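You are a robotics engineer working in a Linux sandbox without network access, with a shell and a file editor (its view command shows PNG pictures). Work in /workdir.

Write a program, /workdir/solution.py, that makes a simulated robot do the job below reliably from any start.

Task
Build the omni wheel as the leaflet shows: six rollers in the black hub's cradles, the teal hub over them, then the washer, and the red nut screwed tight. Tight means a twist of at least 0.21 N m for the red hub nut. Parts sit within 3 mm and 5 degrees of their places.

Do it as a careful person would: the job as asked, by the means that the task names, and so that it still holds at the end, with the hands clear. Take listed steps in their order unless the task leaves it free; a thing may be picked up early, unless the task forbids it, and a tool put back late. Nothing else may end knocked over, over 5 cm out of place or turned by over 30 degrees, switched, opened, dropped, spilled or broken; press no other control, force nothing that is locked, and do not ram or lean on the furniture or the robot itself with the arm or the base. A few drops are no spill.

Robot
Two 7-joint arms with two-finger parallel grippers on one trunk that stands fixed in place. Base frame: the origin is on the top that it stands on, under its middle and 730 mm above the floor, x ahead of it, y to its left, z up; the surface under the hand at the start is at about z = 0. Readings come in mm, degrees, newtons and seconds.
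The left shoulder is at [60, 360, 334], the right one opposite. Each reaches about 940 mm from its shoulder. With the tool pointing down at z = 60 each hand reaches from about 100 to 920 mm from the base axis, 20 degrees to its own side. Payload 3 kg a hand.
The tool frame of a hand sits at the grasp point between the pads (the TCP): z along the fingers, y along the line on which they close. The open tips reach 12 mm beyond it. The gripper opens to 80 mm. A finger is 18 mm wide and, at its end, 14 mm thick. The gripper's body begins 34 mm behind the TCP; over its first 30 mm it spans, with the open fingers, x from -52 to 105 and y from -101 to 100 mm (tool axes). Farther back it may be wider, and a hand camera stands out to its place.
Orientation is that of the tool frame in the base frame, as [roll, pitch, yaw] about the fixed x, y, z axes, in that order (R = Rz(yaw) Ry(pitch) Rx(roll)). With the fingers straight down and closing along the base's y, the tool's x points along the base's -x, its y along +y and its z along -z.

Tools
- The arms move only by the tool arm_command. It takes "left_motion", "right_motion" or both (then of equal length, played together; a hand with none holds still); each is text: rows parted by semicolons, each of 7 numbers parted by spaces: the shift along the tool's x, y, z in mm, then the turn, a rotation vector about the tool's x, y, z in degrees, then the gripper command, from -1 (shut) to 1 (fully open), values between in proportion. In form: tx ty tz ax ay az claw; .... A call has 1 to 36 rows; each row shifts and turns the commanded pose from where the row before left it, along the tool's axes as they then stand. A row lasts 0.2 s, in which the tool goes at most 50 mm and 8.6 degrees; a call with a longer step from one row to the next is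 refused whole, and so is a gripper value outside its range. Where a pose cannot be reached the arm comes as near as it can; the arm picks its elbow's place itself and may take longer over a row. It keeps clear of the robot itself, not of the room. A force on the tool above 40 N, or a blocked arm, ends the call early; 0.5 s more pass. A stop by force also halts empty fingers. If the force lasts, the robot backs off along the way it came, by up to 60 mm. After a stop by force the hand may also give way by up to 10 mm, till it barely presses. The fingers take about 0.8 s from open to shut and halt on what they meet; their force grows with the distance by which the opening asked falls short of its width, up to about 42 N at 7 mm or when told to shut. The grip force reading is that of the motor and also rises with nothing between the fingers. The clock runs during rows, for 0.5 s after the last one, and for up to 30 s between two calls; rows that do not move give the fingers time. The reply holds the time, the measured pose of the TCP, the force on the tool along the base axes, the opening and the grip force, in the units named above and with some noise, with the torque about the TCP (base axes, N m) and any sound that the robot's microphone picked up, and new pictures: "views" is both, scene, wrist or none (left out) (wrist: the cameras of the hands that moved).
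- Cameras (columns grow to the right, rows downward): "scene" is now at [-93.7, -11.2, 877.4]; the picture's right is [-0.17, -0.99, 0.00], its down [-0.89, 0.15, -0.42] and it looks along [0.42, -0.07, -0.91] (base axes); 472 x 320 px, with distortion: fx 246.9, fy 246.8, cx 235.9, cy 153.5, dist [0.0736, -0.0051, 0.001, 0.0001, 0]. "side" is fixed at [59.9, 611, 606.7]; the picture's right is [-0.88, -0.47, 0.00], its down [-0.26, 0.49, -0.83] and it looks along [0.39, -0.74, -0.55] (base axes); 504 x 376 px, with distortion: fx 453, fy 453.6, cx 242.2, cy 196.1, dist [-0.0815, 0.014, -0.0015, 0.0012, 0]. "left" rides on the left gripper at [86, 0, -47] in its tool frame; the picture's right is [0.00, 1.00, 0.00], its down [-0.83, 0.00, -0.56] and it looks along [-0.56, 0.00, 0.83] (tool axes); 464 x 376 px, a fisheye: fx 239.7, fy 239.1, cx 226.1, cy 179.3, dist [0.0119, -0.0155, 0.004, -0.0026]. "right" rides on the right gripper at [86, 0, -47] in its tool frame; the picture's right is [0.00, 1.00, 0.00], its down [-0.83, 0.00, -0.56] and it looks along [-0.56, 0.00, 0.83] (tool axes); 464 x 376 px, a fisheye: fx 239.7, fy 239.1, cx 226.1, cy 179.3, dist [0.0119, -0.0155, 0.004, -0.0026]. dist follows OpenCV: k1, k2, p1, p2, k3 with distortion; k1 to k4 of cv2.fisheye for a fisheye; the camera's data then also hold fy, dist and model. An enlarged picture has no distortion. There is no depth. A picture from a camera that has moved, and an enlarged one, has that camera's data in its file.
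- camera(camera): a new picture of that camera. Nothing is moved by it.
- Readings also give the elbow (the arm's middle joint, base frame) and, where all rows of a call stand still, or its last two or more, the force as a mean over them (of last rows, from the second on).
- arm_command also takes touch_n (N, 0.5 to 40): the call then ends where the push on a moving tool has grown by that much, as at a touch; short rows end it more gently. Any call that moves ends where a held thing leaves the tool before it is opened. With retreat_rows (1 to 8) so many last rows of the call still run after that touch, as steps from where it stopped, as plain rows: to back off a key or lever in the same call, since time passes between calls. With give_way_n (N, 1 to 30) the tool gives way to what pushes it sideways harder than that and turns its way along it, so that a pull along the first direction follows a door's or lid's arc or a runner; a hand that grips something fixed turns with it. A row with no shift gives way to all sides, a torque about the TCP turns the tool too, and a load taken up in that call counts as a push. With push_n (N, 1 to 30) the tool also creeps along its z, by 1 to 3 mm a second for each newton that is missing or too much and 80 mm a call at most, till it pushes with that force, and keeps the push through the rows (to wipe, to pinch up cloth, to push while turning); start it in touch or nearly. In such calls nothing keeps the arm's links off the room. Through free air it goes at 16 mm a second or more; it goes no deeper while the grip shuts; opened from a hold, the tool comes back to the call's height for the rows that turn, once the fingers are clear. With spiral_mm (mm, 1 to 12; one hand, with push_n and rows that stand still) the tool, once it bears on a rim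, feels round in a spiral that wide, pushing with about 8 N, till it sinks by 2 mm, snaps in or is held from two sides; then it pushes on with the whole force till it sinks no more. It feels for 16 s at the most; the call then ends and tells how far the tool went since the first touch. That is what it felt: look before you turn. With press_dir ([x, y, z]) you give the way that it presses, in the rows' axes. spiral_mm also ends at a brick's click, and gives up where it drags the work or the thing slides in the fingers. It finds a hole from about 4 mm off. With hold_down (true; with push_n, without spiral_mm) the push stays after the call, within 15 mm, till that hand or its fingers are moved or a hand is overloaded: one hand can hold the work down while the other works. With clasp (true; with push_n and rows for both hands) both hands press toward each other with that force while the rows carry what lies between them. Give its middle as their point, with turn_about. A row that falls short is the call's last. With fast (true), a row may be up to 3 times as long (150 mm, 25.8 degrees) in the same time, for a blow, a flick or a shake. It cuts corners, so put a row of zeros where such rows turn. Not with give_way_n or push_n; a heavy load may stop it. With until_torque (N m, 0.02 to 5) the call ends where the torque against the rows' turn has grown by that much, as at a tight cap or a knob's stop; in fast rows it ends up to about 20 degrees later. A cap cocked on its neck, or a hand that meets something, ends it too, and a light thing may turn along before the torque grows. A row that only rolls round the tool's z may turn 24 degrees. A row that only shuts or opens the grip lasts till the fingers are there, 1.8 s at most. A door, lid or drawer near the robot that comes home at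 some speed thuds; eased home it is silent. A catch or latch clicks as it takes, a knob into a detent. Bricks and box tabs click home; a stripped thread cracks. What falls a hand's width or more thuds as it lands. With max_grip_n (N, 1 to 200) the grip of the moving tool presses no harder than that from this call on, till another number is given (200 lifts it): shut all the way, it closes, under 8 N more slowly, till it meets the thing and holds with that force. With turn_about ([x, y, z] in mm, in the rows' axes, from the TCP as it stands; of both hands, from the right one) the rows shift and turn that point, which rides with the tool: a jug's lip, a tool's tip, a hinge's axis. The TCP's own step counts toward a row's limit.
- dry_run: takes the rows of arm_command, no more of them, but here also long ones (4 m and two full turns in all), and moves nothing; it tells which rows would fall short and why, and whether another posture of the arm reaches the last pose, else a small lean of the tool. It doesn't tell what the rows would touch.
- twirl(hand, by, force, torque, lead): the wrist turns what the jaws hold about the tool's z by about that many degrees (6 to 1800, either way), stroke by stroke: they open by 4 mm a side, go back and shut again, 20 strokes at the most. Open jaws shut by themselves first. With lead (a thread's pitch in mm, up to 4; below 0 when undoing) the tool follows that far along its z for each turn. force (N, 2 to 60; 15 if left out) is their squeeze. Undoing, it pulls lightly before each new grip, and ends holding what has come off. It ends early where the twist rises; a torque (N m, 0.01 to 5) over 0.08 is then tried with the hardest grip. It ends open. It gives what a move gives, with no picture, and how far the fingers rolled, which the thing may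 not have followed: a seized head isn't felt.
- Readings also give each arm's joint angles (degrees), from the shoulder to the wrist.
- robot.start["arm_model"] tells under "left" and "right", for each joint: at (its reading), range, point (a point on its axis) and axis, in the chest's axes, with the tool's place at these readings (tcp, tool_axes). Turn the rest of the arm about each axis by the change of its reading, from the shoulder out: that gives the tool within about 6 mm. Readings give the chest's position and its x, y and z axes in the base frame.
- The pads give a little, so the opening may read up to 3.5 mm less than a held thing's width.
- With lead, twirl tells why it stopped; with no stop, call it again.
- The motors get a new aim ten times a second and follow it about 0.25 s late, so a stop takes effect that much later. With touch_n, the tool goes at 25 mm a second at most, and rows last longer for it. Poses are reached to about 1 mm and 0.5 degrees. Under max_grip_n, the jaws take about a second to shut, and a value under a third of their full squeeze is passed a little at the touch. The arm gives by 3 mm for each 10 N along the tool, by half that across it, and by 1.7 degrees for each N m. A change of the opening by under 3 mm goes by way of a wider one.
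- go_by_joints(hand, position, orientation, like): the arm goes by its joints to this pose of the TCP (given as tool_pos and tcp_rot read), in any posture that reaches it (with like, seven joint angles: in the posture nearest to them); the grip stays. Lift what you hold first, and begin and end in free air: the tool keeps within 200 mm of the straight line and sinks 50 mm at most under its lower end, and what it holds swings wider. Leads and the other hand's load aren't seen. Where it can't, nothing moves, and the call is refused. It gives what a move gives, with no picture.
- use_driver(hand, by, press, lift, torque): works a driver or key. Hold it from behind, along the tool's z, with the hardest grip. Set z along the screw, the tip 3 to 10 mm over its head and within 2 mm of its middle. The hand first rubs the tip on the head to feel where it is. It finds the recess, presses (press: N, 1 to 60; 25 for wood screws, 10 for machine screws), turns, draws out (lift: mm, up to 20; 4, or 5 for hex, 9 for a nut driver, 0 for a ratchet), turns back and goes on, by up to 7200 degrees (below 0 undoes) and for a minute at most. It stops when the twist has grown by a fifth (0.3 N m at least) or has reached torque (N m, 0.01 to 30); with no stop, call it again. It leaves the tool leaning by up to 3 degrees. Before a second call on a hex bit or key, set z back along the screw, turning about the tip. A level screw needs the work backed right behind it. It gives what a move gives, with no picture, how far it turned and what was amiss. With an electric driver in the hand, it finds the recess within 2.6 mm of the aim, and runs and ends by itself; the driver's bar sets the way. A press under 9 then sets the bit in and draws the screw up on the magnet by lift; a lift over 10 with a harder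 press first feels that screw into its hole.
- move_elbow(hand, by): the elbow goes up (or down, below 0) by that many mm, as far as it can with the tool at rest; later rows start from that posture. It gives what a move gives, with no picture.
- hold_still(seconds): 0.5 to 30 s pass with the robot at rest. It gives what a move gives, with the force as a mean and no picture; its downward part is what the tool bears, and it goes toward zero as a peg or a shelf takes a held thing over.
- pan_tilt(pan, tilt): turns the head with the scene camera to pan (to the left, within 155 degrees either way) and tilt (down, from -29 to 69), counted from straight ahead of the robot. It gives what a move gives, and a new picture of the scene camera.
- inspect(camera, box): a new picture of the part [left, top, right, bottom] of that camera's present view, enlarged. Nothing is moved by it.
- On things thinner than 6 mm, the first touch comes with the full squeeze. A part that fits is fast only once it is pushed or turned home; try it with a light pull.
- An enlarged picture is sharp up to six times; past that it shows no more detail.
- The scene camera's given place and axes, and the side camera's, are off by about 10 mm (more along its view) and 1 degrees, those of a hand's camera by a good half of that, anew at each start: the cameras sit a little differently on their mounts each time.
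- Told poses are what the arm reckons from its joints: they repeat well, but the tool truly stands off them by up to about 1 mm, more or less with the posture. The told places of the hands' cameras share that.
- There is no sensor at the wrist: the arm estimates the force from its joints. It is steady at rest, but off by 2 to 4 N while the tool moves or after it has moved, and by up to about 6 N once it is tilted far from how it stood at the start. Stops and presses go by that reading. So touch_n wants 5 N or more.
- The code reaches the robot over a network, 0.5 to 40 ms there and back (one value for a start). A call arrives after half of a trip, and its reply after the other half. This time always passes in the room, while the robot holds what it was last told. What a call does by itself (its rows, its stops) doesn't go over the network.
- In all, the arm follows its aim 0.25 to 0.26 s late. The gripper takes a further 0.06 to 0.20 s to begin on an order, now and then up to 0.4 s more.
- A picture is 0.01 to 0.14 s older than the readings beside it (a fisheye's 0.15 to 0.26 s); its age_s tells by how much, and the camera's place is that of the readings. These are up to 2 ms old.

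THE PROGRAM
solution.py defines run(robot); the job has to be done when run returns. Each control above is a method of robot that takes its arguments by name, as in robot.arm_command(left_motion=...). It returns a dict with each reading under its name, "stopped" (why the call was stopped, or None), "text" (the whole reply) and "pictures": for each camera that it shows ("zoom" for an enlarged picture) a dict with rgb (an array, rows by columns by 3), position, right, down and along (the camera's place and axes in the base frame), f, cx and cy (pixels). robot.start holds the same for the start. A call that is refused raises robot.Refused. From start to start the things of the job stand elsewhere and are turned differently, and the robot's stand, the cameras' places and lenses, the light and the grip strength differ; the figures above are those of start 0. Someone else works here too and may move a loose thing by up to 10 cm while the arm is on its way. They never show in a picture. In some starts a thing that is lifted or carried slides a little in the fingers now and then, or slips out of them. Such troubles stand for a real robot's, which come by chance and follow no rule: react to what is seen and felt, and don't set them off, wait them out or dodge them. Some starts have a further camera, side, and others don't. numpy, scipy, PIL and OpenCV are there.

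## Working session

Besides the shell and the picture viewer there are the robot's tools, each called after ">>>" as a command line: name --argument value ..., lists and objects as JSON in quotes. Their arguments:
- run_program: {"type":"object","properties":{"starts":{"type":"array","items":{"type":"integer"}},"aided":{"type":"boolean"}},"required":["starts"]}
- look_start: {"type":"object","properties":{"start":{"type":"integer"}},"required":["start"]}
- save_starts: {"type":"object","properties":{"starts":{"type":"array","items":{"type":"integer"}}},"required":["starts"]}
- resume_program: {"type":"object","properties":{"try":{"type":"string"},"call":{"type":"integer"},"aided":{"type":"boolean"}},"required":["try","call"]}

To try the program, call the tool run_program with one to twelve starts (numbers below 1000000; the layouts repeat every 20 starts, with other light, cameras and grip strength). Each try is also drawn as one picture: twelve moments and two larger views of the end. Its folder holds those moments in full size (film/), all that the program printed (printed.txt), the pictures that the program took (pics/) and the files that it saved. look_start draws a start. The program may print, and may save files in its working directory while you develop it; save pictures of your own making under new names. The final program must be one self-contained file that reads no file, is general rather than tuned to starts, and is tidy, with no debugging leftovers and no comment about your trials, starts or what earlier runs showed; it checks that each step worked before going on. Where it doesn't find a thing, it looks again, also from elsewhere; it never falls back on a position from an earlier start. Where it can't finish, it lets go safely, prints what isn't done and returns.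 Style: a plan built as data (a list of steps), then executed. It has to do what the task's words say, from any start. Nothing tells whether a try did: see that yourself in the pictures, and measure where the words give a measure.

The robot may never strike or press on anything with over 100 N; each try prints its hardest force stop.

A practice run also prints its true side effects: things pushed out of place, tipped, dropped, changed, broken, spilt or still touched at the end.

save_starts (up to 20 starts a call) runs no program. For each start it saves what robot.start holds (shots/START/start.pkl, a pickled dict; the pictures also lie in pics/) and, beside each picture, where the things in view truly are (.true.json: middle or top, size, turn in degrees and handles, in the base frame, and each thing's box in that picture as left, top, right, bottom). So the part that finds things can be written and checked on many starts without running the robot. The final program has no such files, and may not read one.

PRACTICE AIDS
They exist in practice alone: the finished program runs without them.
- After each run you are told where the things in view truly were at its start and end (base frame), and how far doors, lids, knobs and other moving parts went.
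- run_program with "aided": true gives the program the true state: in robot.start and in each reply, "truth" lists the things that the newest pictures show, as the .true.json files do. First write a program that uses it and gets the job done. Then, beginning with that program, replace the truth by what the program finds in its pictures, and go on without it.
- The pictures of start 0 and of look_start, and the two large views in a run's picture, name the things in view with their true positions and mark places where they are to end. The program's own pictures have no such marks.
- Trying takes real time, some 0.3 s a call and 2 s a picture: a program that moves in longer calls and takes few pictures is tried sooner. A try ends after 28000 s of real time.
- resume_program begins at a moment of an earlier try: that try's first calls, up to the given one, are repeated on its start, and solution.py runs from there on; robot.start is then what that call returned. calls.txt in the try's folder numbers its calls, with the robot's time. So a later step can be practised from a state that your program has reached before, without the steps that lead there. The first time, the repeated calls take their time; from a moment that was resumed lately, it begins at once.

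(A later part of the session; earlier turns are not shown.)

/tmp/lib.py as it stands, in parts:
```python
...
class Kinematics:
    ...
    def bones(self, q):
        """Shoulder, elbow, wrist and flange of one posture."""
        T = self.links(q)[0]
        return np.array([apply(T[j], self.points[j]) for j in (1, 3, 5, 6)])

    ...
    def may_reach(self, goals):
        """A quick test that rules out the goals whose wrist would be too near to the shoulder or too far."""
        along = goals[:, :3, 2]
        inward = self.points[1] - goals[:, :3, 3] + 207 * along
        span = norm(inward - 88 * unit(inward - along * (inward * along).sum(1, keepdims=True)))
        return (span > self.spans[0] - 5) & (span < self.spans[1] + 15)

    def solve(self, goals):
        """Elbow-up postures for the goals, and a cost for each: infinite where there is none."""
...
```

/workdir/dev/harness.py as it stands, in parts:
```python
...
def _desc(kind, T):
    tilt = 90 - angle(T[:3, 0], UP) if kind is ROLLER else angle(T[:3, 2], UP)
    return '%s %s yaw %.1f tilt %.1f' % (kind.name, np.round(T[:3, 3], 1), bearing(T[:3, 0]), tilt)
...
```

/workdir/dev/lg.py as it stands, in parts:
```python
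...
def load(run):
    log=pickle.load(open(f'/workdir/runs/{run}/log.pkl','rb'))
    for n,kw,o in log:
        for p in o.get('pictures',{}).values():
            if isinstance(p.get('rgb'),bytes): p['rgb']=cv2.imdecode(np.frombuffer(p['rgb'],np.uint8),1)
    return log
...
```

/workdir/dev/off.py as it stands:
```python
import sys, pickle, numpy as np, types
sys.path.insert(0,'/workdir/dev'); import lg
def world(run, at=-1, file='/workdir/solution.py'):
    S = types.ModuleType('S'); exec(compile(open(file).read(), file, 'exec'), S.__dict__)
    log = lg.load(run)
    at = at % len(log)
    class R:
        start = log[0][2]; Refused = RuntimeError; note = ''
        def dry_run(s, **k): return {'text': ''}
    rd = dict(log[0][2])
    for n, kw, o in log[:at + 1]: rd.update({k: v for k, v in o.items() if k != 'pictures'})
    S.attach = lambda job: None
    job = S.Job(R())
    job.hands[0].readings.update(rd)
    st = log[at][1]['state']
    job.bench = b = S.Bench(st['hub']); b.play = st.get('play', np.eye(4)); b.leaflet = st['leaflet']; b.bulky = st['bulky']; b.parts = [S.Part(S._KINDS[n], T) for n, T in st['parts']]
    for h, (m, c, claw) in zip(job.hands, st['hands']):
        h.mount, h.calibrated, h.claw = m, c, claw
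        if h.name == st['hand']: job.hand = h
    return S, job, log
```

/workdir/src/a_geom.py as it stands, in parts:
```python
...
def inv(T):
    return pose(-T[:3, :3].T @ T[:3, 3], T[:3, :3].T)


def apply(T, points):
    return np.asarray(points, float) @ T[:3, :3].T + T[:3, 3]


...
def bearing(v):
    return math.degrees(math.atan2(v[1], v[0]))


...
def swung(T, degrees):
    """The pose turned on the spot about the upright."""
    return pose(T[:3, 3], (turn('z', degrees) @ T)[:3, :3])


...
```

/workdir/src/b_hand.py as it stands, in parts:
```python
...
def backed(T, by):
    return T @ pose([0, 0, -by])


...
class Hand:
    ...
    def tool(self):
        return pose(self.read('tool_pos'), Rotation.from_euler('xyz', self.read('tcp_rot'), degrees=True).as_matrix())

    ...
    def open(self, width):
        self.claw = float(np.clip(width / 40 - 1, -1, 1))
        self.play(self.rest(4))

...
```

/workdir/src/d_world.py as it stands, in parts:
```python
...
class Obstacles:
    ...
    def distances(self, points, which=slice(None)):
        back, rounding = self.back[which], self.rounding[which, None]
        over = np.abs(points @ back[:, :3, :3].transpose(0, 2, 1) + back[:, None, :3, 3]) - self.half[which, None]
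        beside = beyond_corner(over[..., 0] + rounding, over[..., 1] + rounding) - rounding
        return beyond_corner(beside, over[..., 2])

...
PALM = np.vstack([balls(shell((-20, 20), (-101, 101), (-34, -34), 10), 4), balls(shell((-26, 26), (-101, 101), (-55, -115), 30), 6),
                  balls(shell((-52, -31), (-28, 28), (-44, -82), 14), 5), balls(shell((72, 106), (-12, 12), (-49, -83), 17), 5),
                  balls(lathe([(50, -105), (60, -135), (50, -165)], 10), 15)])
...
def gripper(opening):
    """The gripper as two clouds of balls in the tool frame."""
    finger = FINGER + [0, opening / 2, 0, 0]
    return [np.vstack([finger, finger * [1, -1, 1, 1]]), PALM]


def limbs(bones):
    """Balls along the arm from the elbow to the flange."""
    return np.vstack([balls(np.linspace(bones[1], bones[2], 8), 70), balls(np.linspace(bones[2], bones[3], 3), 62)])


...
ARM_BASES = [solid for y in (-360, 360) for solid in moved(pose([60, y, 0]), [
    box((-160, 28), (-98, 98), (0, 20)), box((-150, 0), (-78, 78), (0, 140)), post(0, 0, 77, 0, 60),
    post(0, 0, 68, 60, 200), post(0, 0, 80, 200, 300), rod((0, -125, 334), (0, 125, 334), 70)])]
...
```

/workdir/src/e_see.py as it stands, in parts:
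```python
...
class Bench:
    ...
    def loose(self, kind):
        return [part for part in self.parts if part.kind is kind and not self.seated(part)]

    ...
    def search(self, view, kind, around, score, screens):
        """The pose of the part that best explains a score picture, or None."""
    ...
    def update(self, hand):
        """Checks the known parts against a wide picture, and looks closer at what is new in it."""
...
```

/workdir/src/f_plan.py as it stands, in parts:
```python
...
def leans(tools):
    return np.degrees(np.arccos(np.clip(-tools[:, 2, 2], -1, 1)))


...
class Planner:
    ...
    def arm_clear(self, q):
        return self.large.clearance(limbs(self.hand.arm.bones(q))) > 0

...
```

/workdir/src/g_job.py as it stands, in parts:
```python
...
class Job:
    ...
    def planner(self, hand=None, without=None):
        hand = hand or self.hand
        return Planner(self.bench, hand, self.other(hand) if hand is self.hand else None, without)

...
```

```bash
cd /workdir; python3 - <<'E'
import pickle,numpy as np
log=pickle.load(open('runs/037_start1007/log.pkl','rb'))
m=log[0][2]['arm_model']
for n in m: print(n,m[n]['range'],m[n]['axis'][6],m[n]['at'][6])
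for i in list(range(368,384))+list(range(483,490)):
    n,kw,o=log[i]
    if 'right_tool_pos' in o: print(i,n,kw.get('right_motion','')[:70],kw.get('position'),o['right_tool_pos'],o['right_tcp_rot'],o['right_joint angles'],o['right_opening'],o['stopped'] and o['stopped'][:60])
    else: print(i,n,o.get('text','')[:200])
E
grep -n -B3 -A3 -m1 "take" runs/037_start1007/printed.txt | cut -c1-160
```

```text
left [[-164.0, 164.0], [-99.0, 99.0], [-164.0, 164.0], [6.0, 174.0], [-164.0, 164.0], [-33.0, 179.0], [-209.0, 119.0]] [0.0001, -0.0001, 1.0] 10.2
right [[-164.0, 164.0], [-99.0, 99.0], [-164.0, 164.0], [6.0, 174.0], [-164.0, 164.0], [-33.0, 179.0], [-209.0, 119.0]] [0.0001, 0.0002, -1.0] 21.91
368 arm_command 0.034 0.246 7.900 -0.050 -0.050 0.000 -0.075; 0.041 0.239 7.900 -0.050 None [328.1, 30.3, 63.6] [179.8, 0.2, -134.8] [38.2, 19.8, 14.9, 141.5, -14.5, 19.6, 20.7] 36.9 None
369 arm_command 0.100 -0.102 0.399 0.200 0.200 0.000 -0.075; 0.000 0.000 0.000 0.000 0 None [328.4, 30.3, 62.8] [-179.8, -0.2, -134.8] [38.6, 20.0, 14.6, 141.2, -14.8, 20.3, 21.1] 36.9 None
370 arm_command 0.000 0.000 0.000 0.000 0.000 0.000 -1.000; 0.000 0.000 0.000 0.000 0. None [328.4, 30.3, 62.8] [-179.9, -0.2, -134.8] [38.6, 20.0, 14.6, 141.2, -14.8, 20.2, 21.1] 27.0 None
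371 arm_command 0.000 0.000 0.080 0.000 0.000 23.077 -1.000; 0.000 0.000 0.080 0.000 0 None [328.0, 30.6, 62.6] [180.0, 0.2, 69.1] [129.2, 52.4, -67.2, 135.1, 73.5, 49.6, 119.1] 27.0 None
372 arm_command 0.000 0.000 0.000 0.000 0.000 0.000 -0.075; 0.000 0.000 0.000 0.000 0. None [328.1, 30.4, 62.3] [-179.9, 0.2, 69.1] [129.2, 52.3, -67.1, 135.1, 73.4, 49.6, 119.1] 36.9 None
373 arm_command 0.000 0.000 0.000 0.000 0.000 14.100 -0.075; 0.000 0.000 0.000 0.000 0 None [328.1, 30.4, 62.4] [-179.9, 0.2, 69.1] [129.2, 52.3, -67.1, 135.1, 73.4, 49.6, 119.1] 36.9 None
374 arm_command 0.000 0.000 0.000 0.000 0.000 0.000 -1.000; 0.000 0.000 0.000 0.000 0. None [328.2, 30.4, 62.4] [-179.9, 0.2, 69.1] [129.2, 52.3, -67.1, 135.1, 73.4, 49.6, 119.1] 27.0 None
375 arm_command 0.000 0.000 0.080 0.000 0.000 23.077 -1.000; 0.000 0.000 0.080 0.000 0 None [328.2, 30.4, 62.4] [-179.9, 0.2, 69.1] [129.2, 52.3, -67.1, 135.1, 73.4, 49.6, 119.1] 27.0 None
376 arm_command 0.000 0.000 0.000 0.000 0.000 0.000 -0.075; 0.000 0.000 0.000 0.000 0. None [328.2, 30.4, 62.3] [-179.9, 0.2, 69.1] [129.1, 52.3, -67.1, 135.1, 73.4, 49.6, 119.1] 36.9 None
377 arm_command 0.000 0.000 0.000 0.000 0.000 14.100 -0.075; 0.000 0.000 0.000 0.000 0 None [328.2, 30.4, 62.3] [-179.9, 0.2, 69.1] [129.1, 52.3, -67.1, 135.1, 73.4, 49.6, 119.1] 36.9 None
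378 arm_command -0.256 -0.004 1.184 -0.100 0.200 -0.000 -0.075; 0.000 0.000 0.000 0.00 None [328.0, 30.4, 61.3] [-179.9, 0.2, 69.1] [129.0, 52.4, -66.9, 135.0, 73.6, 49.5, 119.0] 36.9 None
379 arm_command 0.000 0.000 0.000 0.000 0.000 0.000 -1.000; 0.000 0.000 0.000 0.000 0. None [328.0, 30.4, 61.2] [-179.9, 0.2, 69.1] [129.0, 52.4, -66.9, 135.0, 73.6, 49.5, 119.0] 27.0 None
380 arm_command 0.000 0.000 0.080 0.000 0.000 23.077 -1.000; 0.000 0.000 0.080 0.000 0 None [328.0, 30.4, 61.2] [-179.9, 0.2, 69.1] [129.0, 52.4, -66.9, 135.0, 73.6, 49.5, 119.0] 27.0 None
381 arm_command 0.000 0.000 0.000 0.000 0.000 0.000 -0.075; 0.000 0.000 0.000 0.000 0. None [328.0, 30.4, 61.2] [-179.9, 0.2, 69.1] [129.0, 52.4, -66.9, 135.0, 73.6, 49.5, 119.0] 36.9 None
382 arm_command 0.000 0.000 0.000 0.000 0.000 14.000 -0.075; 0.000 0.000 0.000 0.000 0 None [328.0, 30.5, 61.3] [180.0, 0.2, 69.1] [129.6, 53.4, -67.5, 135.0, 74.4, 50.5, 118.7] 36.9 None
383 arm_command -0.277 0.217 1.226 0.000 0.200 -0.000 -0.075; 0.000 0.000 0.000 0.000  None [327.8, 29.7, 60.1] [-179.8, -0.2, 69.1] [129.4, 53.2, -67.2, 135.2, 75.1, 50.0, 118.1] 36.9 None
483 arm_command 0.000 0.000 0.000 0.000 0.000 0.000 -0.075; 0.000 0.000 0.000 0.000 0. None [328.1, 29.8, 57.0] [179.9, -0.4, 68.6] [129.1, 53.3, -66.6, 135.2, 75.6, 49.3, 118.5] 36.9 None
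484 arm_command 0.000 0.000 -6.667 0.000 0.000 0.000 -0.075; 0.000 0.000 -6.667 0.000  None [328.2, 29.8, 57.0] [179.9, -0.4, 68.6] [129.1, 53.3, -66.6, 135.2, 75.6, 49.3, 118.5] 36.9 None
485 arm_command -0.000 0.000 -6.667 0.000 0.000 0.000 -0.075; 0.000 0.000 -6.667 0.000 None [328.2, 29.8, 56.9] [179.9, -0.4, 68.6] [129.1, 53.3, -66.6, 135.2, 75.6, 49.3, 118.5] 36.9 None
486 arm_command 0.163 0.041 -23.315 0.000 0.000 0.000 -0.075; 0.163 0.041 -23.315 0.00 None [328.1, 29.8, 56.9] [179.9, -0.4, 68.6] [129.1, 53.3, -66.6, 135.2, 75.6, 49.3, 118.5] 36.9 None
487 go_by_joints  [448.102061146877, -139.84058974918514, 350.0] [325.2, 15.0, 45.6] [-169.1, 3.9, 81.2] [117.0, 45.5, -60.1, 132.6, 65.3, 54.1, 107.1] 37.2 stopped (right hand): the force on the tool passed its limit
488 arm_command 0.000 0.000 0.000 0.000 0.000 0.000 -0.075; 0.000 0.000 0.000 0.000 0. None [324.5, 15.8, 45.7] [-168.8, 3.8, 81.1] [116.9, 45.5, -60.1, 132.6, 65.4, 54.4, 107.1] 37.2 None
489 arm_command -0.000 0.000 -6.667 0.000 0.000 0.000 -0.075; 0.000 0.000 -6.667 0.000 None [332.5, 17.3, 84.6] [-168.7, 3.8, 81.2] [119.8, 41.6, -65.7, 133.0, 59.5, 56.6, 110.0] 36.9 None
139-   [352] seated nut [329.1  30.6  54.2] yaw -1.1 tilt 1.1 share 0.97 | err [1.1 0.6 0.2] true yaw 102.0 tilt 0 z [47.0, 60.0]
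140-   hub [328.1   30.16   8.33] play [0. 0.] 0.0 0.0
141-   [364] nut nut [328.1  30.3  54.3] yaw -1.3 tilt 0.6 share 0.91 | err [0.1 0.3 0.3] true yaw 102.0 tilt 0 z [47.0, 60.0]
142:    take 62.8 j7 21.1 op 27.0 20.8 F [-0.5, -1.1, -0.3] nut 102.0 [328.0, 30.0, 54.0] hub -90.0 0
143-    take 62.4 j7 119.1 op 27.0 20.7 F [0.0, -0.5, -0.6] nut -54.0 [328.0, 30.0, 53.0] hub -90.0 0
144-    take 61.2 j7 119.0 op 27.0 21.0 F [-0.2, 0.0, -0.1] nut -54.0 [328.0, 30.0, 53.0] hub -90.0 0
145-    take 60.1 j7 118.8 op 27.0 20.3 F [-0.6, 0.2, 1.0] nut -55.0 [328.0, 30.0, 53.0] hub -90.0 0
```

```bash
cd /workdir; python3 - <<'E'
import pickle,numpy as np
log=pickle.load(open('runs/037_start1007/log.pkl','rb'))
for i in (371,372,375,382,484,486):
    n,kw,o=log[i]
    print(i,' | '.join(l for l in o['text'].split('\n') if not l.startswith(('left_', 'right_', 'chest', 'head', 'left j', 'right j')))[:700], [k for k in o if not k.startswith(('left_','right_'))])
E
grep -v "^   *\(take\|felt\|hub \|seen\)" runs/037_start1009/printed.txt | cut -c1-170 | sed -n '38,90p'
```

```text
371 clock: 559.1 | right hand out of reach, approached as far as the arm can: row 7 (row 7: the arm would meet the robot's body; short by 0.0 mm and 6.0 degrees) ['stopped', 'text', 'clock', 'right hand out of reach, approached as far as the arm can', "right joints allow a turn about the tool's z of", 'chest position', 'chest axes', 'head pan, tilt', 'truth', 'pictures']
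372 clock: 560.6 ['stopped', 'text', 'clock', "right joints allow a turn about the tool's z of", 'chest position', 'chest axes', 'head pan, tilt', 'truth', 'pictures']
375 clock: 564.1 | right hand out of reach, approached as far as the arm can: row 1 (row 1: joint 7 at its end (1 is at the shoulder); short by 0.0 mm and 23.0 degrees) ['stopped', 'text', 'clock', 'right hand out of reach, approached as far as the arm can', "right joints allow a turn about the tool's z of", 'chest position', 'chest axes', 'head pan, tilt', 'truth', 'pictures']
382 clock: 572.5 | right hand out of reach, approached as far as the arm can: row 1 (row 1: the arm would meet the robot's body; short by 0.0 mm and 14.0 degrees) ['stopped', 'text', 'clock', 'right hand out of reach, approached as far as the arm can', "right joints allow a turn about the tool's z of", 'chest position', 'chest axes', 'head pan, tilt', 'truth', 'pictures']
484 clock: 695.6 | right hand out of reach, approached as far as the arm can: row 1 (row 1: the arm would meet the robot's body; short by 7.0 mm and 0.0 degrees) ['stopped', 'text', 'clock', 'right hand out of reach, approached as far as the arm can', "right joints allow a turn about the tool's z of", 'chest position', 'chest axes', 'head pan, tilt', 'truth', 'pictures']
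486 clock: 698.0 | right hand out of reach, approached as far as the arm can: row 1 (row 1: the arm would meet the robot's body; short by 23.0 mm and 0.0 degrees) ['stopped', 'text', 'clock', 'right hand out of reach, approached as far as the arm can', "right joints allow a turn about the tool's z of", 'chest position', 'chest axes', 'head pan, tilt', 'truth', 'pictures']
[199] survey t=259 cpu=29: 8 parts, 3 seated
plan right roller [307.54 393.42  10.06] cost 5.6 lean [16.38] grip 2.0 30.0
   [203] close roller [364.9 399.4   8.9] yaw 8.9 tilt -39.9 share 1.00 | err [-2.1  0.4 -1.1] true yaw -174.0 tilt 51 z [-5.0, 25.0]
   [206] close roller [366.8 399.3   9.9] yaw 5.8 tilt -4.0 share 1.00 | err [-1.2  0.3 -0.1] true yaw -174.0 tilt 51 z [-5.0, 25.0]
   gripped 18.2 17.2
   [211] held roller [363.7 397.2  48.9] yaw 5.5 tilt -3.6 share 0.98 | err [-0.3  0.2 -0.1] true yaw -174.0 tilt 57 z [35.0, 64.0] in hand [-0.43 -0.21  9.72] axis [-56.
   [215] held roller [261.9  59.2  43.5] yaw 59.8 tilt 0.1 share 0.86 | err [-1.1  0.2 -0.5] true yaw -120.0 tilt 55 z [30.0, 57.0] in hand [0.15 0.12 9.7 ] axis [-56.5  
   [217] arm_command stopped: stopped in row 9 (right hand): touch
   lowered [ 0.4  -0.54] [0.53 0.23 5.04] [-0.7, -0.7, 1.8] lean [11.01] feeler 0.0 0 0
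   [220] held roller [263.9  59.8  44.2] yaw 65.5 tilt -14.9 share 0.85 | err [-0.1  1.8  0.2] true yaw -119.0 tilt 56 z [26.0, 63.0] in hand [-1.51  0.51 10.12] axis [-5
   [222] arm_command stopped: stopped in row 8 (right hand): touch
   lowered [-0.44  0.13] [ 0.79 -0.19  6.19] [-0.9, 0.0, 0.3] lean [24.92] feeler 0.7 0 0
   [225] held roller [263.6  56.9  46. ] yaw 56.9 tilt -1.1 share 1.00 | err [-0.4 -0.1 -0. ] true yaw -124.0 tilt 57 z [30.0, 61.0] in hand [-0.32  0.35  9.12] axis [-51
   [227] arm_command stopped: stopped in row 12 (right hand): touch
   lowered [0.32 0.26] [-0.88  0.13 -0.43] [-1.0, -0.5, 3.2] lean [25.91] feeler 0.7 0 0
   [230] seated roller [263.   58.6  18.7] yaw 58.9 tilt -0.2 share 0.68 | err [-1.  -0.4 -0.3] true yaw -121.0 tilt 60 z [6.0, 32.0]
[235] survey t=312 cpu=33: 8 parts, 4 seated
plan right roller [123.23 252.21  18.01] cost 6.5 lean [13.19] grip 1.0 30.0
six rollers in the cradles: the right hand has no clear way
[247] survey t=319 cpu=36: 8 parts, 4 seated
plan right roller [194.25 203.46  17.9 ] cost 11.0 lean [0.06] grip 11.0 45.0
   [251] close roller [193.9 204.3  17.9] yaw -138.9 tilt -3.8 share 0.83 | err [-1.1  0.3 -0.1] true yaw -139.0 tilt 4 z [7.0, 29.0]
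   gripped 22.1 16.4
   [256] held roller [191.9 204.   55. ] yaw -166.2 tilt 10.4 share 1.00 | err [-1.1  0.  -0. ] true yaw -166.0 tilt 12 z [41.0, 69.0] in hand [ 0.38  0.19 10.73] axis [ 
   [260] held roller [227.5  38.8  45.1] yaw -0.0 tilt -0.6 share 1.00 | err [-0.5  0.8  0.1] true yaw 0.0 tilt 2 z [35.0, 55.0] in hand [ 0.39 -0.1  10.54] axis [ 55.6  
   [262] arm_command stopped: stopped in row 10 (right hand): touch
   lowered [ 0.03 -0.63] [ 0.43  0.18 -0.37] [1.4, 0.2, 1.6] lean [15.83] feeler 0.0 0 0
   [265] seated roller [227.4  35.7  19.4] yaw -0.2 tilt -0.2 share 0.76 | err [-0.6  0.7  0.4] true yaw 0.0 tilt 0 z [9.0, 29.0]
[270] survey t=363 cpu=40: 8 parts, 1 seated
plan right roller [191.54 101.09  19.  ] cost 1.2 lean [4.] grip 0.0 25.0
   [275] close roller [191.1  98.3  18.8] yaw -120.7 tilt 1.2 share 0.85 | err [-0.9  0.3 -0.2] true yaw -121.0 tilt 0 z [9.0, 29.0]
   gripped 18.5 17.1
   [280] held roller [186.4 102.1  58.5] yaw -120.6 tilt 0.5 share 0.96 | err [-0.6  0.1  0.5] true yaw -121.0 tilt 0 z [49.0, 68.0] in hand [0.23 0.23 8.54] axis [-57.3 
   [284] held roller [191.2  98.6  44.8] yaw -120.0 tilt -0.2 share 0.98 | err [-0.8  0.6  0.8] true yaw -120.0 tilt 2 z [34.0, 55.0] in hand [ 0.49 -0.31  8.09] axis [-5
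   [286] arm_command stopped: stopped in row 11 (right hand): touch
   lowered [0.11 0.14] [-0.3   0.25 -0.51] [1.1, -0.5, 1.2] lean [7.94] feeler 0.0 0 0
   [289] seated roller [191.6  99.   19.3] yaw -120.5 tilt 0.2 share 0.86 | err [-0.4  1.   0.3] true yaw -120.0 tilt 0 z [9.0, 29.0]
[295] survey t=403 cpu=43: 8 parts, 2 seated
plan right roller [227.5  122.03  19.  ] cost 0.8 lean [8.] grip 0.0 30.0
   [299] close roller [227.8 119.1  18.3] yaw 179.6 tilt -1.0 share 0.86 | err [-0.2  0.1 -0.7] true yaw 0.0 tilt 0 z [9.0, 29.0]
   gripped 18.6 15.9
   [305] held roller [226.4 124.4  57.7] yaw 179.7 tilt 0.1 share 0.80 | err [-0.6  0.4 -0.3] true yaw 0.0 tilt 0 z [48.0, 68.0] in hand [1.22 0.09 7.83] axis [57.3  0.  
   [309] held roller [227.6 119.4  45.7] yaw 179.6 tilt 0.2 share 0.85 | err [-1.4  0.4 -0.3] true yaw 0.0 tilt 0 z [36.0, 55.0] in hand [1.25 0.14 7.75] axis [57.3  0.1 
   [311] arm_command stopped: stopped in row 11 (right hand): touch
   lowered [-0.15  0.17] [ 0.05 -0.63 -0.03] [0.3, -1.1, 0.9] lean [7.37] feeler 0.0 0 0
   [314] seated roller [228.  119.4  19. ] yaw 179.6 tilt -0.1 share 0.85 | err [-1.   0.4 -0. ] true yaw 0.0 tilt 0 z [9.0, 29.0]
[319] survey t=436 cpu=46: 8 parts, 3 seated
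plan right roller [263.71 101.3   19.  ] cost 1.2 lean [4.] grip 0.0 25.0
   [323] close roller [263.5  98.6  18.5] yaw 119.4 tilt 1.0 share 0.85 | err [-0.5  0.6 -0.5] true yaw -60.0 tilt 0 z [9.0, 29.0]
   gripped 18.5 17.1
   [328] held roller [268.6 100.4  58.1] yaw 119.5 tilt 0.5 share 0.82 | err [-0.4  0.4  0.1] true yaw -60.0 tilt 1 z [48.0, 68.0] in hand [0.27 0.13 8.59] axis [-57.3  -
   [332] held roller [264.3  97.2  45.1] yaw 119.7 tilt -0.0 share 0.93 | err [-0.7  0.2  0.1] true yaw -60.0 tilt 1 z [35.0, 55.0] in hand [0.6  0.35 8.29] axis [-57.3  
   [334] arm_command stopped: stopped in row 11 (right hand): touch
```

```bash
cd /workdir; grep -v "^   *\(take\|felt\|hub \|seen\|\[[0-9]*\] close\)" runs/037_start1009/printed.txt | grep -v survey | cut -c1-130 | sed -n '78,125p'; python3 - <<'E'
import pickle,numpy as np
log=pickle.load(open('runs/037_start1009/log.pkl','rb'))
last=None
for i,(n,kw,o) in enumerate(log):
    if i>230 and ('short' in o.get('text','')):
        t=[l for l in o['text'].split('\n') if 'short' in l][0]
        t=t[t.index('('):]
        k=t.split(':')[1].split(';')[0]
        if (n,k)!=last or n!='dry_run': print(i,n,t[:230])
        last=(n,k)
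E
```

```text
   [360] seated roller [264.1  55.   19. ] yaw 59.6 tilt -0.1 share 0.84 | err [-0.9  0.   0. ] true yaw -121.0 tilt 60 z [6.0, 32
plan right roller [123.23 252.21  18.01] cost 10.4 lean [35.12] grip 4.0 30.0
six rollers in the cradles: the right hand did not arrive (out of reach)
plan right roller [122.63 249.    18.42] cost 10.7 lean [14.95] grip 1.0 30.0
six rollers in the cradles: the right hand has no clear way
plan right roller [122.63 249.    18.42] cost 13.0 lean [36.28] grip 4.0 30.0
six rollers in the cradles: the right hand did not arrive (out of reach)
plan right roller [122.37 248.91  18.23] cost 14.7 lean [14.47] grip 1.0 30.0
six rollers in the cradles: the right hand has no clear way
plan right roller [122.37 248.91  18.23] cost 15.8 lean [24.47] grip 13.0 45.0
six rollers in the cradles: the fingers met something on the way to the roller
plan right roller [122.25 248.74  18.38] cost 12.2 lean [8.87] grip 11.0 45.0
six rollers in the cradles: the right hand has no clear way
plan right roller [122.25 248.74  18.38] cost 16.2 lean [8.87] grip 11.0 45.0
six rollers in the cradles: the right hand has no clear way
plan right roller [122.25 248.74  18.38] cost 17.0 lean [28.19] grip 13.0 45.0
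six rollers in the cradles: the right hand did not arrive (out of reach)
plan right roller [122.44 248.98  18.29] cost 17.1 lean [35.32] grip 4.0 30.0
six rollers in the cradles: the right hand did not arrive (out of reach)
plan right roller [122.23 248.92  18.24] cost 18.7 lean [15.21] grip 1.0 30.0
six rollers in the cradles: the right hand has no clear way
plan right roller [122.23 248.92  18.24] cost 19.8 lean [24.68] grip 13.0 45.0
six rollers in the cradles: the fingers met something on the way to the roller
plan right roller [122.   248.73  18.23] cost 20.8 lean [37.12] grip 4.0 30.0
six rollers in the cradles: the right hand did not arrive (out of reach)
plan right roller [122.36 249.53  18.2 ] cost 20.5 lean [24.88] grip 13.0 45.0
six rollers in the cradles: the right hand has no clear way
plan right roller [122.36 249.53  18.2 ] cost 22.7 lean [15.11] grip 1.0 30.0
six rollers in the cradles: the right hand has no clear way
plan right roller [122.36 249.53  18.2 ] cost 23.8 lean [24.57] grip 13.0 45.0
six rollers in the cradles: the fingers met something on the way to the roller
plan right roller [122.2  248.75  18.26] cost 21.1 lean [7.94] grip 11.0 45.0
six rollers in the cradles: the right hand has no clear way
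plan right roller [122.2  248.75  18.26] cost 24.9 lean [27.15] grip 13.0 45.0
six rollers in the cradles: the right hand did not arrive (out of reach)
plan right roller [122.41 249.07  18.32] cost 24.8 lean [35.59] grip 4.0 30.0
six rollers in the cradles: the right hand did not arrive (out of reach)
plan right roller [122.52 248.85  18.27] cost 24.9 lean [29.23] grip 13.0 45.0
six rollers in the cradles: the fingers met something on the way to the roller
plan right roller [122.12 248.1   18.2 ] cost 26.5 lean [6.94] grip 1.0 30.0
six rollers in the cradles: the right hand has no clear way
plan right roller [122.12 248.1   18.2 ] cost 27.9 lean [25.67] grip 13.0 45.0
six rollers in the cradles: the fingers met something on the way to the roller
plan right roller [122.37 248.77  18.31] cost 24.2 lean [8.46] grip 11.0 45.0
six rollers in the cradles: the right hand has no clear way
plan right roller [122.37 248.77  18.31] cost 28.2 lean [8.46] grip 11.0 45.0
six rollers in the cradles: the right hand has no clear way
plan right roller [122.37 248.77  18.31] cost 28.5 lean [29.89] grip 13.0 45.0
237 dry_run (row 24: the arm would meet the robot's body; short by 16.0 mm and 6.0 degrees; no clear posture reaches the last pose from here; it does with the tool turned by [11.0, 10.0, 0.0] degrees about the base axes)
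370 arm_command (row 3: the arm would meet the robot's body; short by 10.0 mm and 0.0 degrees)
377 dry_run (row 25: the arm would meet the robot's body; short by 9.0 mm and 3.0 degrees; no clear posture reaches the last pose from here; it does with the tool turned by [0.0, 15.0, 3.0] degrees about the base axes)
395 arm_command (row 3: the arm would meet the robot's body; short by 10.0 mm and 0.0 degrees)
402 dry_run (row 21: the arm would meet the robot's body; short by 12.0 mm and 3.0 degrees; no clear posture reaches the last pose from here; it does with the tool turned by [0.0, 15.0, 3.0] degrees about the base axes)
460 arm_command (row 1: the arm would meet the other arm; short by 4.0 mm and 4.0 degrees)
477 arm_command (row 2: the arm would meet the robot's body; short by 5.0 mm and 0.0 degrees)
484 dry_run (row 25: the arm would meet the robot's body; short by 8.0 mm and 2.0 degrees; no clear posture reaches the last pose from here; it does with the tool turned by [0.0, 15.0, 3.0] degrees about the base axes)
514 arm_command (row 3: the arm would meet the robot's body; short by 10.0 mm and 0.0 degrees)
527 dry_run (row 20: the arm would meet the robot's body; short by 5.0 mm and 0.0 degrees; no clear posture reaches the last pose from here; it does with the tool turned by [-7.0, 12.0, 5.0] degrees about the base axes)
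595 arm_command (row 1: the arm would meet the robot's body; short by 4.0 mm and 2.0 degrees)
605 arm_command (row 2: the arm would meet the robot's body; short by 5.0 mm and 0.0 degrees)
613 dry_run (row 19: the arm would meet the robot's body; short by 3.0 mm and 2.0 degrees; another posture of the arm reaches the last pose)
628 dry_run (row 29: the arm would meet the other arm; short by 18.0 mm and 6.0 degrees; no clear posture reaches the last pose from here; it does with the tool turned by [21.0, 21.0, 2.0] degrees about the base axes)
630 dry_run (row 30: the arm would meet the robot's body; short by 26.0 mm and 0.0 degrees; no clear posture reaches the last pose from here; it does with the tool turned by [21.0, 21.0, 2.0] degrees about the base axes)
631 dry_run (row 29: the arm would meet the other arm; short by 18.0 mm and 6.0 degrees; no clear posture reaches the last pose from here; it does with the tool turned by [21.0, 21.0, 2.0] degrees about the base axes)
633 dry_run (row 30: the arm would meet the robot's body; short by 26.0 mm and 0.0 degrees; no clear posture reaches the last pose from here; it does with the tool turned by [21.0, 21.0, 2.0] degrees about the base axes)
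722 arm_command (row 3: the arm would meet the robot's body; short by 10.0 mm and 0.0 degrees)
730 dry_run (row 21: the arm would meet the robot's body; short by 7.0 mm and 6.0 degrees; no clear posture reaches the last pose from here; it does with the tool turned by [10.0, -10.0, -4.0] degrees about the base axes)
785 dry_run (row 7: the arm would meet the other arm; short by 9.0 mm and 6.0 degrees; another posture of the arm reaches the last pose)
798 arm_command (row 3: the arm would meet the robot's body; short by 10.0 mm and 0.0 degrees)
805 dry_run (row 21: the arm would meet the robot's body; short by 8.0 mm and 2.0 degrees; no clear posture reaches the last pose from here; it does with the tool turned by [10.0, -10.0, -4.0] degrees about the base axes)
829 arm_command (row 3: the arm would meet the robot's body; short by 5.0 mm and 0.0 degrees)
```

View /workdir/runs/037_start1009/film.png

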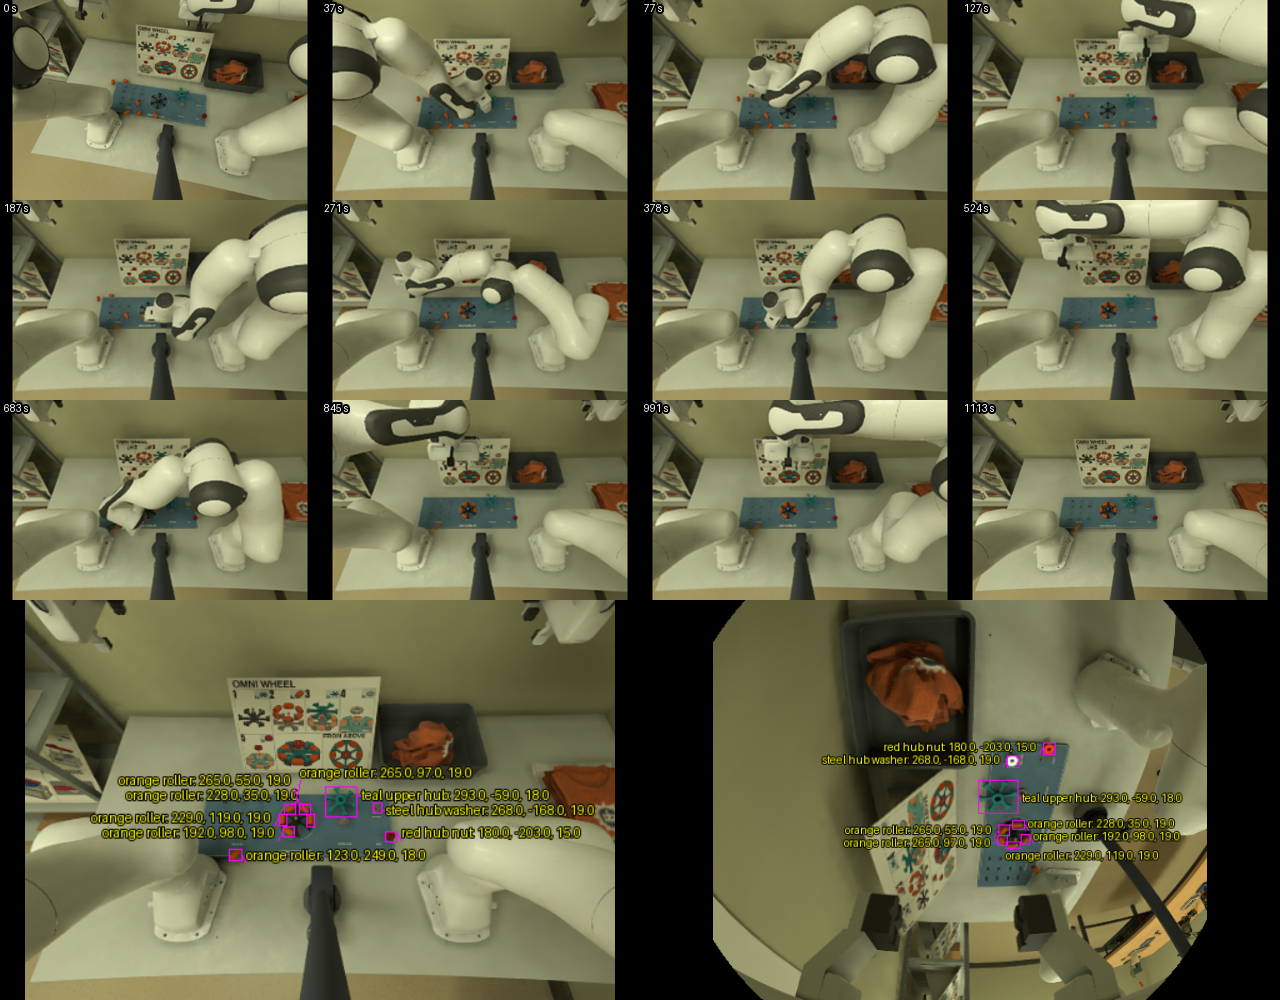

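```bash
cd /workdir; cat > /tmp/b.py <<'E'
import sys,pickle,glob,re; sys.path.insert(0,'dev')
import off, numpy as np
S,job,log=off.world('037_start1009',430)
rd=dict(log[0][2])
pole=S.Obstacles(S.POLE); base=S.Obstacles(S.ARM_BASES[6:])
def clr(h,T,q):
    b=h.arm.bones(q); L=S.limbs(b)
    d=pole.distances(L[:,:3])-L[:,3]
    P=S.apply(T,S.PALM[:,:3]); e=base.distances(P)-S.PALM[:,3]
    F=S.apply(T,S.gripper(30)[0][:,:3]); f=base.distances(F)
    g=base.distances(L[:,:3])-L[:,3]
    k=e.min(0).argmin()
    return 'limb-pole',np.round(d.min()),'palm-base',np.round(e.min(1)),S.PALM[k,:3].round(),'fing',f.min().round(),'limb-base',g.min().round()
for i,(n,kw,o) in enumerate(log):
    rd.update({k:v for k,v in o.items() if k!='pictures'})
    if n=='arm_command' and i>230 and 'short' in o['text']:
        h=job.hands[1]; h.readings.update(rd)
        print(i,re.search('meet the ([a-z\' ]*)',o['text']).group(1),h.tool[:3,3],h.tool[:3,2].round(2),*clr(h,h.tool,h.posture))
E
python3 /tmp/b.py; grep -n "ARM_BASES\|^POLE" -A1 src/d_world.py | head; cat dev/why.py | head -40
```

```text
370 robot's body [131.4 229.4  51.4] [-0.27  0.53 -0.8 ] limb-pole 59.0 palm-base [84. 25. 75. 24. 37. 83.] [106.  12. -49.] fing 46.0 limb-base 56.0
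395 robot's body [131.6 228.9  52.6] [-0.27  0.53 -0.81] limb-pole 66.0 palm-base [86. 26. 76. 24. 37. 82.] [106.  12. -49.] fing 47.0 limb-base 29.0
460 other arm [144.5 238.5  62.3] [-0.44  0.18 -0.88] limb-pole 95.0 palm-base [97. 26. 55. 26. 27. 69.] [106.  12. -49.] fing 42.0 limb-base 41.0
477 robot's body [134.6 229.   55.8] [-0.32  0.49 -0.81] limb-pole 68.0 palm-base [90. 30. 78. 23. 33. 80.] [106.  12. -49.] fing 51.0 limb-base 44.0
514 robot's body [131.4 229.3  52.8] [-0.27  0.52 -0.81] limb-pole 54.0 palm-base [86. 26. 76. 24. 36. 82.] [106.  12. -49.] fing 47.0 limb-base 34.0
595 robot's body [145.2 239.   63.9] [-0.42  0.18 -0.89] limb-pole 105.0 palm-base [98. 25. 56. 25. 25. 66.] [106.  12. -49.] fing 42.0 limb-base 47.0
605 robot's body [135.2 229.5  56.7] [-0.31  0.49 -0.82] limb-pole 67.0 palm-base [91. 30. 79. 22. 32. 79.] [106.  12. -49.] fing 52.0 limb-base 45.0
722 robot's body [131.1 228.5  52.6] [-0.27  0.53 -0.81] limb-pole 68.0 palm-base [86. 26. 76. 24. 37. 82.] [106.  12. -49.] fing 47.0 limb-base 29.0
798 robot's body [130.6 229.5  51.3] [-0.27  0.53 -0.8 ] limb-pole 66.0 palm-base [84. 25. 75. 24. 37. 83.] [106.  12. -49.] fing 46.0 limb-base 29.0
829 robot's body [136.  245.2  50. ] [-0.4   0.11 -0.91] limb-pole 139.0 palm-base [79. 49. 33. 24. 33. 64.] [-52. -28. -44.] fing 32.0 limb-base 41.0
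95:POLE = [post(0, 0, 52, 0, 80), box((-120, 74), (-28, 28), (75, 108)),
96-        rod((0, 0, 0), (-20, 0, 250), 30), rod((-20, 0, 250), (-140, 0, 900), 35)]
--
98:ARM_BASES = [solid for y in (-360, 360) for solid in moved(pose([60, y, 0]), [
99-    box((-160, 28), (-98, 98), (0, 20)), box((-150, 0), (-78, 78), (0, 140)), post(0, 0, 77, 0, 60),
import sys; sys.path.insert(0,'/workdir/dev')
from t_plan import *
def names(job,P):
    b=job.bench
    n=['table','back','shelf']+['tote']*len(b.bulky)+['leaflet','board']+['peg']*len(BOARD_PEGS)+['cradle']*12+['spindle']*4+['spoke']*3
    return n+['part']*(len(P.solids)-len(n))+['trunk%d'%i for i in range(len(POLE+ARM_BASES))]+['arm']*10
def why(job,P,T,op):
    out=[]; N=names(job,P)
    for ci,c in enumerate(gripper(op)):
        d=(P.things.distances(apply(T,c[:,:3]))-c[:,3]).min(1)
        out+=[('FP'[ci],N[i],round(d[i],1)) for i in np.flatnonzero(d<1)]
    return out
if __name__=='__main__':
    job=setup(16); b=job.bench; parkall(job); job.hand=job.hands[0]
    b.parts=[p for p in b.parts if p.kind is not ROLLER]
    g=[g for g in ROLLER.grips if g.cost==0][0]
    for k,seat in enumerate(b.seats(ROLLER)):
        for full in (0,1):
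            keep=list(b.parts)
            if full: b.parts+= [Part(ROLLER,s) for j,s in enumerate(b.seats(ROLLER)) if j!=k]
            for h in job.hands:
                P=job.planner(h); d=next(P.drops(ROLLER,g.hold,20,[seat]),None)
                print(k,full,h.name,d and (round(d.cost,1),leans(d.tool[None])), why(job,P,seat@inv(g.hold),25))
            b.parts=keep
    job=setup(9); b=job.bench; parkall(job)
    for part in b.parts:
        if part.pose[1,3] in (253,204):
            P=job.planner(job.hands[1],part)
            for g in ROLLER.grips:
                if abs(g.hold[0,3])<1 and g.cost in (0,2,4,5):
                    for flip in (0,180):
                        T=part.pose@turn('z',flip)@inv(g.hold); q,c=job.hands[1].arm.solve([T])
                        print(part.pose[:2,3],g.cost,g.width,flip,T[:3,2],c,P.arm_clear(q[0]),why(job,P,T,g.width+5))
```

```bash
cd /workdir; cat > /tmp/w.py <<'E'
import sys,pickle,glob,re; sys.path.insert(0,'dev')
import off, numpy as np
from collections import Counter
S,job,log=off.world(sys.argv[1],int(sys.argv[2]))
b=job.bench
names=['table','back','shelf']+['tote']*len(b.bulky)+['leaflet','board']+['peg']*len(S.BOARD_PEGS)+['cradle']*12+['spindle']*4+['spoke']*3
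print('hub',b.hub[:3,3],'leaflet',b.leaflet[:3,3],S.bearing(b.leaflet[:3,0]))
for part in b.loose(S.ROLLER):
    print(S._desc(part.kind,part.pose))
    for h in job.hands:
        P=job.planner(h,part); N=names+['part']*(len(P.solids)-len(names))+['robot']*40
        out=[]
        for g in part.kind.grips:
            tools=S.swung(part.pose,g.skew)@part.kind.turns@S.inv(g.hold)
            tools=tools[(S.leans(tools)<58)&h.arm.may_reach(tools)]
            for T in tools[::2]:
                w=g.width+abs(g.skew)/2+5
                ds=np.min([(P.things.distances(S.apply(S.backed(T,by),c[:,:3]))-c[:,3]).min(1) for c in S.gripper(w) for by in (0,22)],0)
                out.append((ds.min(),N[ds.argmin()],round(g.cost,1),g.width,g.skew,T))
        out.sort(key=lambda o:-o[0])
        top=out[:60]
        q,c=h.arm.solve([o[5] for o in top]) if top else ([],[])
        k=0
        for o,qq,cc in zip(top,q,c):
            if np.isfinite(cc) and k<6: k+=1; print('  ',h.name,round(o[0],1),*o[1:5],o[5][:3,2].round(2),round(cc,1),P.arm_clear(qq))
        print(h.name,len(out),Counter(o[1] for o in top), np.isfinite(c).sum())
E
python3 /tmp/w.py 037_start1015 337; python3 /tmp/w.py 037_start1018 345
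```

```text
hub [328.06 -69.35   0.  ] leaflet [498.85 -13.61   0.  ] -0.6080845107206683
roller [433.6  84.8  10.1] yaw 115.2 tilt -4.4
   left 0.2 board 11.0 20 30 [-0.02 -0.16 -0.99] 1.7 True
   left -1.1 board 12.0 20 15 [ 0.17 -0.4  -0.9 ] 2.7 True
   left -1.2 board 11.0 20 30 [ 0.02 -0.1  -0.99] 0.3 True
   left -1.6 board 10.7 39 0 [-0.34 -0.24 -0.91] 0.7 True
   left -1.6 table 11.0 20 30 [-0.06 -0.21 -0.98] 0.7 True
   left -1.7 board 10.7 39 0 [-0.22 -0.18 -0.96] 0.6 True
left 2456 Counter({'board': 53, 'leaflet': 4, 'table': 2, 'peg': 1}) 53
   right 0.2 board 11.0 20 30 [-0.02 -0.16 -0.99] 0.1 True
   right -0.4 board 6.0 20 0 [ 0.24 -0.51 -0.83] 0.6 True
   right -1.2 board 11.0 20 30 [ 0.02 -0.1  -0.99] 0.3 True
   right -1.6 board 10.7 39 0 [-0.34 -0.24 -0.91] 0.1 True
   right -1.6 table 11.0 20 30 [-0.06 -0.21 -0.98] 0.2 True
   right -1.7 board 10.7 39 0 [-0.22 -0.18 -0.96] 0.1 True
right 2456 Counter({'board': 53, 'leaflet': 4, 'table': 2, 'peg': 1}) 53
hub [328.22  30.47   0.  ] leaflet [488.51  17.64   0.  ] 1.8952349802247492
roller [435.9 233.1  10.1] yaw 61.4 tilt 3.9
   left -0.5 board 13.0 20 -30 [ 0.28  0.32 -0.9 ] 2.2 True
   left -1.3 board 10.7 39 0 [-0.09  0.13 -0.99] 0.5 True
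   left -1.4 board 10.7 39 0 [-0.21  0.19 -0.96] 0.3 True
   left -1.5 board 10.7 39 0 [-0.09  0.13 -0.99] 0.7 True
   left -1.5 board 9.0 39 0 [-0.09  0.13 -0.99] 0.6 True
   left -1.5 board 9.0 39 0 [ 0.03  0.06 -1.  ] 1.0 True
left 2456 Counter({'board': 56, 'leaflet': 2, 'table': 2}) 42
   right -1.3 board 10.7 39 0 [-0.09  0.13 -0.99] 0.2 True
   right -1.4 board 10.7 39 0 [-0.21  0.19 -0.96] 0.4 True
   right -1.5 board 10.7 39 0 [-0.09  0.13 -0.99] 0.2 True
   right -1.5 board 9.0 39 0 [-0.09  0.13 -0.99] 0.2 True
   right -1.5 board 9.0 39 0 [ 0.03  0.06 -1.  ] 0.0 True
   right -1.5 board 10.7 39 0 [ 0.03  0.06 -1.  ] 0.0 True
right 2166 Counter({'board': 55, 'table': 3, 'leaflet': 2}) 59
```

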